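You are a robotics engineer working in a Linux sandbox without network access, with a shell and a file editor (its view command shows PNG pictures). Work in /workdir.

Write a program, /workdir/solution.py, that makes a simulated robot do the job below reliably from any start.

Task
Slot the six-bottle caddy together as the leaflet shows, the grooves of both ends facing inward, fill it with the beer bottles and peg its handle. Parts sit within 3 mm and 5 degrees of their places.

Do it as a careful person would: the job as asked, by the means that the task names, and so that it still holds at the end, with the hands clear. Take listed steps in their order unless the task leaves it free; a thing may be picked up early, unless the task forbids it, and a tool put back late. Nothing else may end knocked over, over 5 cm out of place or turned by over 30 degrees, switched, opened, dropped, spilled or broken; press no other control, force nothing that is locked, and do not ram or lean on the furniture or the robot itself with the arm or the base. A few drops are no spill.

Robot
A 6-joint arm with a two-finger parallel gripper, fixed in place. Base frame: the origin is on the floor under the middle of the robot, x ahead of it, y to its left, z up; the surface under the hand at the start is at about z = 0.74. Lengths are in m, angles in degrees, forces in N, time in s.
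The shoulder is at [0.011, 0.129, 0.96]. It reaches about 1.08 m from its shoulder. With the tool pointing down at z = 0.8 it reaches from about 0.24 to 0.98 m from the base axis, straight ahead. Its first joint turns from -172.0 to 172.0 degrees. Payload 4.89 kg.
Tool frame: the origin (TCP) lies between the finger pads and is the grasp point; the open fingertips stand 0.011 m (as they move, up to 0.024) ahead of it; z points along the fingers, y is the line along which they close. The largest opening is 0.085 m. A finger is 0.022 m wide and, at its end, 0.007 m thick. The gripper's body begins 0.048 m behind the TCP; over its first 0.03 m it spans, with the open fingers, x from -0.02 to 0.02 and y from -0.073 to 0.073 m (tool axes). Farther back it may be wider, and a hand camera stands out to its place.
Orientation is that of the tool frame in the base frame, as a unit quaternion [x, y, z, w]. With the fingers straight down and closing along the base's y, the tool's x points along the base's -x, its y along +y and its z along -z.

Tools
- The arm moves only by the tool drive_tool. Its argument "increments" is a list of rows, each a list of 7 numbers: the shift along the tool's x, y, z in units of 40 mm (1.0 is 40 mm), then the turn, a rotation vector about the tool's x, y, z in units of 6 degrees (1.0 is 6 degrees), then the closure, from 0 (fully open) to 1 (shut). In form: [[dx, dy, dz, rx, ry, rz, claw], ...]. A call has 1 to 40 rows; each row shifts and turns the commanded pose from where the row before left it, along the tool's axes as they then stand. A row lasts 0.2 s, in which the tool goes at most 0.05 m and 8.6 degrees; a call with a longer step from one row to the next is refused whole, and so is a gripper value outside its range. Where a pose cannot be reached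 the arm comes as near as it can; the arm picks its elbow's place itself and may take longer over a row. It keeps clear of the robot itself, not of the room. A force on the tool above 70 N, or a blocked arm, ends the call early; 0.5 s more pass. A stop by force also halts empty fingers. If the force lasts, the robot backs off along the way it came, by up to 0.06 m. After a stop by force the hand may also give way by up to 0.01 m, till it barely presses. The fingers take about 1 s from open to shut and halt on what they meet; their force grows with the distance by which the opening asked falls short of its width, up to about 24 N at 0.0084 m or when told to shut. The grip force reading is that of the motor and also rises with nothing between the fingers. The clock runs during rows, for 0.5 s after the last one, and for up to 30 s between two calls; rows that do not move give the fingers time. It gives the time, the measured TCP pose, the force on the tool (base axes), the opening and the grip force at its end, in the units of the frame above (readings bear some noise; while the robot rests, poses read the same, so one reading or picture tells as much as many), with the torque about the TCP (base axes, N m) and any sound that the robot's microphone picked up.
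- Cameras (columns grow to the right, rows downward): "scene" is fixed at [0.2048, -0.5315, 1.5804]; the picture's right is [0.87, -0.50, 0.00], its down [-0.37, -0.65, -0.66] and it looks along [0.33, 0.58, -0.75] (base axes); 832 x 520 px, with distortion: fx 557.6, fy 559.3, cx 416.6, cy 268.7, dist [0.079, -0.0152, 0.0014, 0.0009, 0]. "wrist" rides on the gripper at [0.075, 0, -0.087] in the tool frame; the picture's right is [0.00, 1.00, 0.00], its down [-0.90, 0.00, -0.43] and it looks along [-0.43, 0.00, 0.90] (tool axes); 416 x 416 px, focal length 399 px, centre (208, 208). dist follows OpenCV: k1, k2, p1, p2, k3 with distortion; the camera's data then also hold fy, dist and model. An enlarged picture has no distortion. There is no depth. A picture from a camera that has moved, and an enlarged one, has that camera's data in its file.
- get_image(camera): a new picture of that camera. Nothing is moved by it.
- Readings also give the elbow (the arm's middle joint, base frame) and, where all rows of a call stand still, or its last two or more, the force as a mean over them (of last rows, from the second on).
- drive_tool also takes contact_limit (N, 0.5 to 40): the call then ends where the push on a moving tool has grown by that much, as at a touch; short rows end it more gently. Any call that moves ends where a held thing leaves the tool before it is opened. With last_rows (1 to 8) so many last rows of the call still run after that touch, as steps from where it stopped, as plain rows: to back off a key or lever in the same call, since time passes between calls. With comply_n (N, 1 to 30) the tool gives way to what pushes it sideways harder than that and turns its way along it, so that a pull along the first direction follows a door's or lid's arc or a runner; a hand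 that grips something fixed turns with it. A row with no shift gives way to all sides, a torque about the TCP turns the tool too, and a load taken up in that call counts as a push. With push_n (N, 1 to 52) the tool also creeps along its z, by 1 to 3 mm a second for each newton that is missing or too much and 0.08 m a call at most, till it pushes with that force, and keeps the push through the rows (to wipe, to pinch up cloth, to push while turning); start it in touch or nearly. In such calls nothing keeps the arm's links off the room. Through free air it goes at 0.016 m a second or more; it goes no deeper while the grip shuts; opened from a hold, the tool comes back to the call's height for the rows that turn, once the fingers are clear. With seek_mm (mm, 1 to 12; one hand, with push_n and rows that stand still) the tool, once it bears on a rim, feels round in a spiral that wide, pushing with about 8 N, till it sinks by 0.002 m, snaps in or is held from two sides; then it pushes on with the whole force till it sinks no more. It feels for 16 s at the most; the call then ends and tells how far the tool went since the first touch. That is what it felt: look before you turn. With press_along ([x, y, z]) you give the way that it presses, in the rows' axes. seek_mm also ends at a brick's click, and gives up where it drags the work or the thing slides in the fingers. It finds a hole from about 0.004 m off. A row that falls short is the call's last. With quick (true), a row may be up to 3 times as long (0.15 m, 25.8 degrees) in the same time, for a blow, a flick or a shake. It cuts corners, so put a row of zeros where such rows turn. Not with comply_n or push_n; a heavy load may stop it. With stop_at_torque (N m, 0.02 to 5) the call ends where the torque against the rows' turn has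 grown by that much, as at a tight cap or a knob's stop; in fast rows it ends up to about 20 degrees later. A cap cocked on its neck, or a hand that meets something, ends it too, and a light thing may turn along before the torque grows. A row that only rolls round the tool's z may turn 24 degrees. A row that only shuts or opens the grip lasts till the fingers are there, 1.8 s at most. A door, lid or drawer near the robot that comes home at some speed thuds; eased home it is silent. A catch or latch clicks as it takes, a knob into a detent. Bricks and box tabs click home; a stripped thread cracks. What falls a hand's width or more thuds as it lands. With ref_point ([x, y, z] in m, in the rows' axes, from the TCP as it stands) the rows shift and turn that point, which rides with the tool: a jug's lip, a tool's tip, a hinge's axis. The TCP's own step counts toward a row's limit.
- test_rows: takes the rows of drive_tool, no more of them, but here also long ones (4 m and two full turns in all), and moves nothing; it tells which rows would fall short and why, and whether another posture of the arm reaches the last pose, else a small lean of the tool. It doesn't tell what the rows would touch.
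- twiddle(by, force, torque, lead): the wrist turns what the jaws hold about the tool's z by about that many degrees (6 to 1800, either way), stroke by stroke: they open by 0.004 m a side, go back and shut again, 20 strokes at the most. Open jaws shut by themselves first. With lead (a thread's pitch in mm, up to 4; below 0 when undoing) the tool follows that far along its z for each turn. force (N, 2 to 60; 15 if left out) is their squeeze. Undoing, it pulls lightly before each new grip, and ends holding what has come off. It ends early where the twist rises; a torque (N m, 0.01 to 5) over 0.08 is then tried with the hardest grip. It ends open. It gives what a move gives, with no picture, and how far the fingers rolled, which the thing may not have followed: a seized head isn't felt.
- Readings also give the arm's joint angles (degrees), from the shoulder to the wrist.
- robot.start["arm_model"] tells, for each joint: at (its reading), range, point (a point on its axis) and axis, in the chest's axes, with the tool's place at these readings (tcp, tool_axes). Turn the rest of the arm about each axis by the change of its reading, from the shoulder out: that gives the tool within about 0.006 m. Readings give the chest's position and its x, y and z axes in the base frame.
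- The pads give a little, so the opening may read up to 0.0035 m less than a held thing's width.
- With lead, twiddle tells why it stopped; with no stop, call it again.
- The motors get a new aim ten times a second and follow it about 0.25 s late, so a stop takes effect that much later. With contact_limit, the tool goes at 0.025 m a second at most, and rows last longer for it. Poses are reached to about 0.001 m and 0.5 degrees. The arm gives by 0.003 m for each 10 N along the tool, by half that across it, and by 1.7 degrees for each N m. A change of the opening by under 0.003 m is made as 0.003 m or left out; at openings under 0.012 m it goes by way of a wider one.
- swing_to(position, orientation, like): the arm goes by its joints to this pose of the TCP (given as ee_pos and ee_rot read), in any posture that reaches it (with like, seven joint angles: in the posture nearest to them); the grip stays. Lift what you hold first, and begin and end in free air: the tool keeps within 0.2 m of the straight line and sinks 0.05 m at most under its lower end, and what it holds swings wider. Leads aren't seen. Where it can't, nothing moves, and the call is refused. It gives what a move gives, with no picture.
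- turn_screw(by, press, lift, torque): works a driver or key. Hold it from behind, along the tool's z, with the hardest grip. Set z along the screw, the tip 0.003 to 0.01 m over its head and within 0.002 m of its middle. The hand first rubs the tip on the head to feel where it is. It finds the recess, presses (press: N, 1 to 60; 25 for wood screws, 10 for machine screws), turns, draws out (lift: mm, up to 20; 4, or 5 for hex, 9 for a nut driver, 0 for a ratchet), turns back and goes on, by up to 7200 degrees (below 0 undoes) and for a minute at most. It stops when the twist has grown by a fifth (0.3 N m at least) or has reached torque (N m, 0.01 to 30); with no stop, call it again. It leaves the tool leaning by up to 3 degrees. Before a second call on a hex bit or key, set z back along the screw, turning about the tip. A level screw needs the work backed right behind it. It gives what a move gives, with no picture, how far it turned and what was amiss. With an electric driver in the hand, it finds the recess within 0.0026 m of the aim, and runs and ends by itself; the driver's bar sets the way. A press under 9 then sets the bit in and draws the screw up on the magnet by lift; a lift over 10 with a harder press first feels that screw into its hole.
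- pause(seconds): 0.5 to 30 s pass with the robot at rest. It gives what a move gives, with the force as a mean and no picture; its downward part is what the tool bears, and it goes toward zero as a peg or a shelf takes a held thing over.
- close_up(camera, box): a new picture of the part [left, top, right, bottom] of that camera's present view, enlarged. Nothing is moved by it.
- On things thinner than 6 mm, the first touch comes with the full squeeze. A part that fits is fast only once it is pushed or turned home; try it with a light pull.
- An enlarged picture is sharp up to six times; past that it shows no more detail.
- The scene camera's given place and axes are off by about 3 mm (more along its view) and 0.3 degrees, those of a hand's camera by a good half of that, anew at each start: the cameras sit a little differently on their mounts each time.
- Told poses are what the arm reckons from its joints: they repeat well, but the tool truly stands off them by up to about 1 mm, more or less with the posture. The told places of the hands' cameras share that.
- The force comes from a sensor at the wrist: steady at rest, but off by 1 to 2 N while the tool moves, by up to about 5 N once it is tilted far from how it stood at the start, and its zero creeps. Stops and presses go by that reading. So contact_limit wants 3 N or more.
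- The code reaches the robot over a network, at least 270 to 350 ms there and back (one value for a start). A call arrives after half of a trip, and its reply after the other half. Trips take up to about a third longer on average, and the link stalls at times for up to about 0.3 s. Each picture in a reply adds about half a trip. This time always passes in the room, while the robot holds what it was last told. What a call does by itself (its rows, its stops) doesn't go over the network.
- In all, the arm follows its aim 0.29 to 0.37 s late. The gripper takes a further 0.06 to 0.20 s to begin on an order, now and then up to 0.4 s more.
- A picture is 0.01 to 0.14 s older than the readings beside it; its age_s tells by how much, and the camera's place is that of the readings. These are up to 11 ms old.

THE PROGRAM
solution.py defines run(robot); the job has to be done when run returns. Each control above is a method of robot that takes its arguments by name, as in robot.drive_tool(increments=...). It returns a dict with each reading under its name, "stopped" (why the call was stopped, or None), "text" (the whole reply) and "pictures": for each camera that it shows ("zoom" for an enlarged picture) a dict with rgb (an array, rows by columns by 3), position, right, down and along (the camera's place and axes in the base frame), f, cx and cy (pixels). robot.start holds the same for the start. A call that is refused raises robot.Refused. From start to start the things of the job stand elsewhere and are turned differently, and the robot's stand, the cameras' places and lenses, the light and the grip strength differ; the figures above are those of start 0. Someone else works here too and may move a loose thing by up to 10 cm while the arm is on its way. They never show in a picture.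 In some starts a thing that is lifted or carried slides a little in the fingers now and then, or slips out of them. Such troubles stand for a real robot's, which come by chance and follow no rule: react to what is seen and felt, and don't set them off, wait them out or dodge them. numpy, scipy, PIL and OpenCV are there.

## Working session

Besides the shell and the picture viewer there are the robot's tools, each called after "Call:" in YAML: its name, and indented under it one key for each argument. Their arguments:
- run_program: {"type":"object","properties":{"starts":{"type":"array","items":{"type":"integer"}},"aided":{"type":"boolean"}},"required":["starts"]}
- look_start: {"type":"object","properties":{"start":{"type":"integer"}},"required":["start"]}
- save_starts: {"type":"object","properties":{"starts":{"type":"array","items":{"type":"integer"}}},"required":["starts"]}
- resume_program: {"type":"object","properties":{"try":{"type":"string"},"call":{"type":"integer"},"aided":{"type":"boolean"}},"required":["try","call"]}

Start 0 reads:
time: 0.0
ee_pos: [0.4298, 0.2838, 0.9863]
ee_rot: [-0.001, 1.0, 0.0, -0.001]
contact_force: [0.0, 0.0, 0.0]
wrist_torque: [0.0, 0.0, 0.0]
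width: 0.0853
grip_force: 0.1
joint angles: [20.7, -1.7, 0.0, 115.2, 113.4, 90.0, 20.7]
elbow: [0.0459, 0.0019, 1.3851]
chest position: [-0.0002, 0.0001, 0.9601]
chest axes: [[1.0, 0.0004, 0.0], [-0.0004, 1.0, 0.0], [0.0, 0.0, 1.0]]
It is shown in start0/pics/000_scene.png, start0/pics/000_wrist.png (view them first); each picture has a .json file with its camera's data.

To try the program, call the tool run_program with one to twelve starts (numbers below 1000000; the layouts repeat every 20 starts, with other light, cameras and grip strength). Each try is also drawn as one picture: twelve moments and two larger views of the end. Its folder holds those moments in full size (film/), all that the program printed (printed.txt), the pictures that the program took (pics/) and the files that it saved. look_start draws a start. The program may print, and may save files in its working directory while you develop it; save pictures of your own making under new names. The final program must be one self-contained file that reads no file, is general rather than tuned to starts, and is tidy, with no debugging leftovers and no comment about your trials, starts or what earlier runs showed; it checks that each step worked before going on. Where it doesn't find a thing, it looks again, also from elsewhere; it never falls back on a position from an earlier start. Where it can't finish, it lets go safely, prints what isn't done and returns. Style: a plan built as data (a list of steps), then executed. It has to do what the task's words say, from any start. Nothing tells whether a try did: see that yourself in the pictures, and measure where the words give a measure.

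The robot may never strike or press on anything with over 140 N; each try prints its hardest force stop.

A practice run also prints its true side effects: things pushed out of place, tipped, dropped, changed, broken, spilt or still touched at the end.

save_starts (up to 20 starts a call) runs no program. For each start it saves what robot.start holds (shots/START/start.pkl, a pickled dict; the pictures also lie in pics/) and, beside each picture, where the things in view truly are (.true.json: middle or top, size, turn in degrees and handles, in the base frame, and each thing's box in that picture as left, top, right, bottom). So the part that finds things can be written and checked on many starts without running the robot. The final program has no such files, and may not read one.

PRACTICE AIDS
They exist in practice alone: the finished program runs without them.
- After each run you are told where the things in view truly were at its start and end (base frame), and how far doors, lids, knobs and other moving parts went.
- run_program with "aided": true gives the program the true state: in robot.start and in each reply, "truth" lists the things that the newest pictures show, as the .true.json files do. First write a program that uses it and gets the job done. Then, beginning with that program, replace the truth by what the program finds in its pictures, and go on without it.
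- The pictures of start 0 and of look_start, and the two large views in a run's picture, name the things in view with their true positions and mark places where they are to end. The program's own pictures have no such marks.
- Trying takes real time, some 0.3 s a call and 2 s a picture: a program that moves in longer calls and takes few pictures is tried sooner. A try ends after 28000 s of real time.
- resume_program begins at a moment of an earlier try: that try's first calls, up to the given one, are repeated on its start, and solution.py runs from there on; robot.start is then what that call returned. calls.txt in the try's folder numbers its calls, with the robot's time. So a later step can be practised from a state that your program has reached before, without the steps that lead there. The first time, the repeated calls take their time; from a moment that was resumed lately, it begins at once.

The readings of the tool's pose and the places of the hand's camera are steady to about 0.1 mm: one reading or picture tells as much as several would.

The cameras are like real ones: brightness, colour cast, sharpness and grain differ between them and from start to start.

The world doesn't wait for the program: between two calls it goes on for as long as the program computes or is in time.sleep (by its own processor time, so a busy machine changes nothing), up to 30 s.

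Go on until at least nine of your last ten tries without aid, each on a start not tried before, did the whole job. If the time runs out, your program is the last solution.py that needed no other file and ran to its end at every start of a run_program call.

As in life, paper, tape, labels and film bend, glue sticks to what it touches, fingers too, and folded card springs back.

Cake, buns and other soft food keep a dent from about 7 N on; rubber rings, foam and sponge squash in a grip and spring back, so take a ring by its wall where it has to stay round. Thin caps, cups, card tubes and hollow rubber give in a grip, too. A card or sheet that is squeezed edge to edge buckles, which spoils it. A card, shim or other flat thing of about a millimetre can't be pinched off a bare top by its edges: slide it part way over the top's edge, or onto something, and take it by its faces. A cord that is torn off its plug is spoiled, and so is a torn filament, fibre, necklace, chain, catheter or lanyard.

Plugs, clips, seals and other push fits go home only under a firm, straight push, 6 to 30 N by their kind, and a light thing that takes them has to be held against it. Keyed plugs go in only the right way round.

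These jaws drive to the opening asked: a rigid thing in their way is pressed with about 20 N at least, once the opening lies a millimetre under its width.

```bash
cd /workdir; ls -laR . | head -50; cat start0/pics/*.json; nproc; free -g; python3 -c "import numpy, scipy, cv2, PIL; print(numpy.__version__, scipy.__version__, cv2.__version__, PIL.__version__)"; python3 --version
```

```text
.:
total 16
drwxr-xr-x  4 agent agent 4096 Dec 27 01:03 .
drwxr-xr-x 22 root  root  4096 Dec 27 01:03 ..
drwxr-xr-x  2 agent agent 4096 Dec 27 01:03 pics
drwxr-xr-x  3 agent agent 4096 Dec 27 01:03 start0

./pics:
total 8
drwxr-xr-x 2 agent agent 4096 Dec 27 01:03 .
drwxr-xr-x 4 agent agent 4096 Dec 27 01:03 ..

./start0:
total 12
drwxr-xr-x 3 agent agent 4096 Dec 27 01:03 .
drwxr-xr-x 4 agent agent 4096 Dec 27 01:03 ..
drwxr-xr-x 2 agent agent 4096 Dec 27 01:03 pics

./start0/pics:
total 912
drwxr-xr-x 2 agent agent   4096 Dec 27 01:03 .
drwxr-xr-x 3 agent agent   4096 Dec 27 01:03 ..
-rw-r--r-- 1 agent agent    275 Jan  1  1970 000_scene.json
-rw-r--r-- 1 agent agent 682512 Jan  1  1970 000_scene.png
-rw-r--r-- 1 agent agent    191 Jan  1  1970 000_wrist.json
-rw-r--r-- 1 agent agent 230536 Jan  1  1970 000_wrist.png
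{"position": [0.2048, -0.5315, 1.5804], "right": [0.8671, -0.4981, 0.0], "down": [-0.3721, -0.6477, -0.6648], "along": [0.3312, 0.5765, -0.747], "f": 557.6, "cx": 416.6, "cy": 268.7, "fy": 559.3, "dist": [0.079, -0.0152, 0.0014, 0.0009, 0], "model": "radial", "age_s": 0.023}{"position": [0.354, 0.284, 1.0751], "right": [-0.0027, 1.0, 0.0001], "down": [0.9038, 0.0024, 0.428], "along": [0.428, 0.0012, -0.9038], "f": 399.2, "cx": 208.0, "cy": 208.0, "age_s": 0.031}2
               total        used        free      shared  buff/cache   available
Mem:               3           0           3           0           0           3
Swap:              0           0           0
2.3.5 1.16.1 4.12.0 12.3.0
Python 3.13.15
```

View /workdir/start0/pics/000_scene.png

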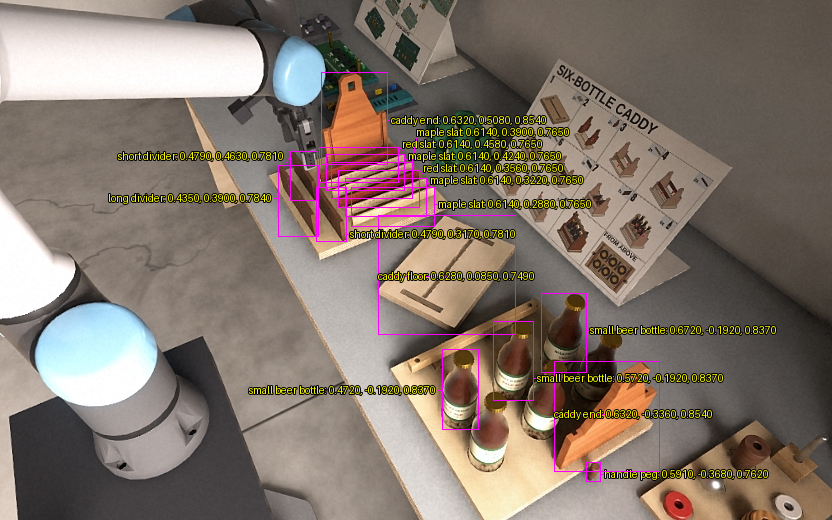

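View /workdir/start0/pics/000_wrist.png

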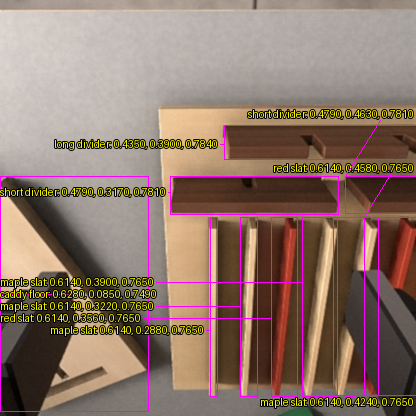

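Call:
save_starts:
  starts: [0,1,2,3,4,5,6,7,8,9,10,11,12,13,14,15,16,17,18,19]

```text
shots/0: start.pkl, pics/000_scene.true.json, pics/000_wrist.true.json
shots/1: start.pkl, pics/000_scene.true.json, pics/000_wrist.true.json
shots/2: start.pkl, pics/000_scene.true.json, pics/000_wrist.true.json
shots/3: start.pkl, pics/000_scene.true.json, pics/000_wrist.true.json
shots/4: start.pkl, pics/000_scene.true.json, pics/000_wrist.true.json
shots/5: start.pkl, pics/000_scene.true.json, pics/000_wrist.true.json
shots/6: start.pkl, pics/000_scene.true.json, pics/000_wrist.true.json
shots/7: start.pkl, pics/000_scene.true.json, pics/000_wrist.true.json
shots/8: start.pkl, pics/000_scene.true.json, pics/000_wrist.true.json
shots/9: start.pkl, pics/000_scene.true.json, pics/000_wrist.true.json
shots/10: start.pkl, pics/000_scene.true.json, pics/000_wrist.true.json
shots/11: start.pkl, pics/000_scene.true.json, pics/000_wrist.true.json
shots/12: start.pkl, pics/000_scene.true.json, pics/000_wrist.true.json
shots/13: start.pkl, pics/000_scene.true.json, pics/000_wrist.true.json
shots/14: start.pkl, pics/000_scene.true.json, pics/000_wrist.true.json
shots/15: start.pkl, pics/000_scene.true.json, pics/000_wrist.true.json
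shots/16: start.pkl, pics/000_scene.true.json, pics/000_wrist.true.json
shots/17: start.pkl, pics/000_scene.true.json, pics/000_wrist.true.json
shots/18: start.pkl, pics/000_scene.true.json, pics/000_wrist.true.json
shots/19: start.pkl, pics/000_scene.true.json, pics/000_wrist.true.json
```

Call:
look_start:
  start: 1

```text
time: 0.0
ee_pos: [0.5587, -0.1702, 0.9927]
ee_rot: [-0.002, 1.0, -0.001, 0.0]
contact_force: [0.0, 0.0, 0.0]
wrist_torque: [0.0, 0.0, 0.0]
width: 0.0852
grip_force: 0.0
joint angles: [-33.6, 6.3, 0.0, 105.9, 112.2, 90.1, -33.7]
elbow: [0.103, -0.02, 1.3821]
chest position: [-0.0002, -0.0001, 0.9601]
chest axes: [[1.0, 0.0004, 0.0], [-0.0004, 1.0, 0.0], [0.0, 0.0, 1.0]]
pictures: runs/002_start1/pics/000_scene.png, runs/002_start1/pics/000_wrist.png
```

```bash
cd /workdir; ls -R shots/0; cat shots/0/pics/000_scene.true.json; echo; cat shots/0/pics/000_wrist.true.json; python3 -c "
import pickle
d=pickle.load(open('shots/0/start.pkl','rb'))
for k,v in d.items():
    if k=='pictures':
        for c,p in v.items(): print(c,{a:(b if a!='rgb' else b.shape) for a,b in p.items()})
    else: print(k,v)
"
```

```text
shots/0:
pics
start.pkl

shots/0/pics:
000_scene.json
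000_scene.png
000_scene.true.json
000_wrist.json
000_wrist.png
000_wrist.true.json
{"time_s": 0.0, "things": [{"name": "caddy floor", "centre": [0.628, 0.085, 0.749], "size": [0.246, 0.17, 0.018], "yaw": -153.0, "tilt": 0, "foot_top_z": [0.74, 0.758], "box": [378, 215, 515, 334]}, {"name": "caddy end", "centre": [0.632, 0.508, 0.854], "size": [0.012, 0.158, 0.218], "yaw": -90.0, "tilt": 0, "foot_top_z": [0.745, 0.963], "box": [321, 72, 387, 164]}, {"name": "handle peg", "centre": [0.591, -0.368, 0.762], "size": [0.013, 0.013, 0.044], "yaw": 30.0, "tilt": 0, "foot_top_z": [0.74, 0.783], "box": [586, 462, 600, 481]}, {"name": "caddy end", "centre": [0.632, -0.336, 0.854], "size": [0.012, 0.158, 0.218], "yaw": 90.0, "tilt": 0, "foot_top_z": [0.745, 0.963], "box": [554, 361, 659, 471]}, {"name": "maple slat", "centre": [0.614, 0.424, 0.765], "size": [0.201, 0.006, 0.028], "yaw": 0.0, "tilt": 0, "foot_top_z": [0.751, 0.779], "box": [326, 154, 404, 190]}, {"name": "maple slat", "centre": [0.614, 0.322, 0.765], "size": [0.201, 0.006, 0.028], "yaw": 0.0, "tilt": 0, "foot_top_z": [0.751, 0.779], "box": [345, 178, 426, 216]}, {"name": "red slat", "centre": [0.614, 0.458, 0.765], "size": [0.201, 0.006, 0.028], "yaw": 0.0, "tilt": 0, "foot_top_z": [0.751, 0.779], "box": [319, 147, 398, 182]}, {"name": "red slat", "centre": [0.614, 0.356, 0.765], "size": [0.201, 0.006, 0.028], "yaw": 0.0, "tilt": 0, "foot_top_z": [0.751, 0.779], "box": [338, 170, 419, 207]}, {"name": "maple slat", "centre": [0.614, 0.288, 0.765], "size": [0.201, 0.006, 0.028], "yaw": 0.0, "tilt": 0, "foot_top_z": [0.751, 0.779], "box": [351, 187, 434, 226]}, {"name": "maple slat", "centre": [0.614, 0.39, 0.765], "size": [0.201, 0.006, 0.028], "yaw": 0.0, "tilt": 0, "foot_top_z": [0.751, 0.779], "box": [331, 162, 412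, 198]}, {"name": "long divider", "centre": [0.435, 0.39, 0.784], "size": [0.186, 0.009, 0.066], "yaw": -90.0, "tilt": 0, "foot_top_z": [0.751, 0.817], "box": [278, 165, 318, 236]}, {"name": "short divider", "centre": [0.479, 0.463, 0.781], "size": [0.123, 0.009, 0.06], "yaw": -90.0, "tilt": 0, "foot_top_z": [0.751, 0.811], "box": [290, 151, 317, 200]}, {"name": "short divider", "centre": [0.479, 0.317, 0.781], "size": [0.123, 0.009, 0.06], "yaw": -90.0, "tilt": 0, "foot_top_z": [0.751, 0.811], "box": [316, 187, 346, 241]}, {"name": "small beer bottle", "centre": [0.472, -0.192, 0.837], "size": [0.052, 0.052, 0.166], "yaw": -150.0, "tilt": 0, "foot_top_z": [0.754, 0.92], "box": [442, 349, 478, 429]}, {"name": "small beer bottle", "centre": [0.572, -0.192, 0.837], "size": [0.052, 0.052, 0.166], "yaw": -125.0, "tilt": 0, "foot_top_z": [0.754, 0.92], "box": [493, 321, 533, 400]}, {"name": "small beer bottle", "centre": [0.672, -0.192, 0.837], "size": [0.052, 0.052, 0.166], "yaw": -100.0, "tilt": 0, "foot_top_z": [0.754, 0.92], "box": [541, 293, 586, 372]}]}
{"time_s": 0.0, "things": [{"name": "caddy floor", "centre": [0.628, 0.085, 0.749], "size": [0.246, 0.17, 0.018], "yaw": -153.0, "tilt": 0, "foot_top_z": [0.74, 0.758], "box": [0, 176, 148, 411]}, {"name": "caddy end", "centre": [0.632, 0.508, 0.854], "size": [0.012, 0.158, 0.218], "yaw": -90.0, "tilt": 0, "foot_top_z": [0.745, 0.963]}, {"name": "handle peg", "centre": [0.591, -0.368, 0.762], "size": [0.013, 0.013, 0.044], "yaw": 30.0, "tilt": 0, "foot_top_z": [0.74, 0.783]}, {"name": "caddy end", "centre": [0.632, -0.336, 0.854], "size": [0.012, 0.158, 0.218], "yaw": 90.0, "tilt": 0, "foot_top_z": [0.745, 0.963]}, {"name": "maple slat", "centre": [0.614, 0.424, 0.765], "size": [0.201, 0.006, 0.028], "yaw": 0.0, "tilt":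 0, "foot_top_z": [0.751, 0.779], "box": [333, 217, 378, 395]}, {"name": "maple slat", "centre": [0.614, 0.322, 0.765], "size": [0.201, 0.006, 0.028], "yaw": 0.0, "tilt": 0, "foot_top_z": [0.751, 0.779], "box": [240, 217, 257, 396]}, {"name": "red slat", "centre": [0.614, 0.458, 0.765], "size": [0.201, 0.006, 0.028], "yaw": 0.0, "tilt": 0, "foot_top_z": [0.751, 0.779], "box": [364, 217, 416, 395]}, {"name": "red slat", "centre": [0.614, 0.356, 0.765], "size": [0.201, 0.006, 0.028], "yaw": 0.0, "tilt": 0, "foot_top_z": [0.751, 0.779], "box": [271, 217, 297, 396]}, {"name": "maple slat", "centre": [0.614, 0.288, 0.765], "size": [0.201, 0.006, 0.028], "yaw": 0.0, "tilt": 0, "foot_top_z": [0.751, 0.779], "box": [210, 217, 217, 396]}, {"name": "maple slat", "centre": [0.614, 0.39, 0.765], "size": [0.201, 0.006, 0.028], "yaw": 0.0, "tilt": 0, "foot_top_z": [0.751, 0.779], "box": [302, 217, 337, 396]}, {"name": "long divider", "centre": [0.435, 0.39, 0.784], "size": [0.186, 0.009, 0.066], "yaw": -90.0, "tilt": 0, "foot_top_z": [0.751, 0.817], "box": [224, 125, 416, 159]}, {"name": "short divider", "centre": [0.479, 0.463, 0.781], "size": [0.123, 0.009, 0.06], "yaw": -90.0, "tilt": 0, "foot_top_z": [0.751, 0.811], "box": [345, 176, 416, 213]}, {"name": "short divider", "centre": [0.479, 0.317, 0.781], "size": [0.123, 0.009, 0.06], "yaw": -90.0, "tilt": 0, "foot_top_z": [0.751, 0.811], "box": [170, 176, 338, 214]}, {"name": "small beer bottle", "centre": [0.472, -0.192, 0.837], "size": [0.052, 0.052, 0.166], "yaw": -150.0, "tilt": 0, "foot_top_z": [0.754, 0.92]}, {"name": "small beer bottle", "centre": [0.572, -0.192, 0.837], "size": [0.052, 0.052, 0.166], "yaw": -125.0, "tilt": 0, "foot_top_z": [0.754, 0.92]}, {"name": "small beer bottle", "centre": [0.672, -0.192, 0.837], "size":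 [0.052, 0.052, 0.166], "yaw": -100.0, "tilt": 0, "foot_top_z": [0.754, 0.92]}]}stopped None
text time: 0.0
ee_pos: [0.4298, 0.2838, 0.9863]
ee_rot: [-0.001, 1.0, 0.0, -0.001]
contact_force: [0.0, 0.0, 0.0]
wrist_torque: [0.0, 0.0, 0.0]
width: 0.0853
grip_force: 0.1
joint angles: [20.7, -1.7, 0.0, 115.2, 113.4, 90.0, 20.7]
elbow: [0.0459, 0.0019, 1.3851]
chest position: [-0.0002, 0.0001, 0.9601]
chest axes: [[1.0, 0.0004, 0.0], [-0.0004, 1.0, 0.0], [0.0, 0.0, 1.0]]
time 0.0
ee_pos [0.4298, 0.2838, 0.9863]
ee_rot [-0.001, 1.0, 0.0, -0.001]
contact_force [0.0, 0.0, 0.0]
wrist_torque [0.0, 0.0, 0.0]
width 0.0853
grip_force 0.1
joint angles [20.7, -1.7, 0.0, 115.2, 113.4, 90.0, 20.7]
elbow [0.0459, 0.0019, 1.3851]
chest position [-0.0002, 0.0001, 0.9601]
chest axes [[1.0, 0.0004, 0.0], [-0.0004, 1.0, 0.0], [0.0, 0.0, 1.0]]
scene {'position': array([ 0.2048, -0.5315,  1.5804]), 'right': array([ 0.8671, -0.4981,  0.    ]), 'down': array([-0.3721, -0.6477, -0.6648]), 'along': array([ 0.3312,  0.5765, -0.747 ]), 'f': 557.6, 'cx': 416.6, 'cy': 268.7, 'fy': 559.3, 'dist': array([ 0.079 , -0.0152,  0.0014,  0.0009,  0.    ]), 'model': 'radial', 'age_s': 0.023, 'rgb': (520, 832, 3)}
wrist {'position': array([0.354 , 0.284 , 1.0751]), 'right': array([-2.7e-03,  1.0e+00,  1.0e-04]), 'down': array([0.9038, 0.0024, 0.428 ]), 'along': array([ 0.428 ,  0.0012, -0.9038]), 'f': 399.2, 'cx': 208.0, 'cy': 208.0, 'age_s': 0.031, 'rgb': (416, 416, 3)}
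arm_model {'at': [20.72, -1.71, 0.0, 115.21, 113.39, 89.96, 20.67], 'range': [[-170.0, 170.0], [-95.0, 112.0], [0.0, 0.0], [2.0, 164.0], [-66.0, 273.0], [-170.0, 170.0], [-175.0, 175.0]], 'point': [[0.06, 0.0, 0.0], [0.0112, 0.1291, 0.0], [0.0112, 0.1291, 0.0], [0.0457, 0.0021, 0.4248], [0.3819, 0.1293, 0.2685], [0.337, 0.248, 0.2685], [0.4303, 0.2834, 0.1683]], 'axis': [[0.0, 0.0, 1.0], [-0.3538, 0.9353, 0.0], [0.0, 0.0, 0.0], [-0.3538, 0.9353, 0.0], [0.3538, -0.9353, 0.0], [-0.9353, -0.3538, 0.0018], [-0.0019, 0.0, -1.0]], 'slides': [False, False, False, False, False, False, False], 'tcp': [0.43, 0.2834, 0.0263], 'tool_axes': [[-1.0, -0.0009, 0.0019], [-0.0009, 1.0, 0.0], [-0.0019, 0.0, -1.0]]}
```

View /workdir/runs/002_start1/pics/000_scene.png

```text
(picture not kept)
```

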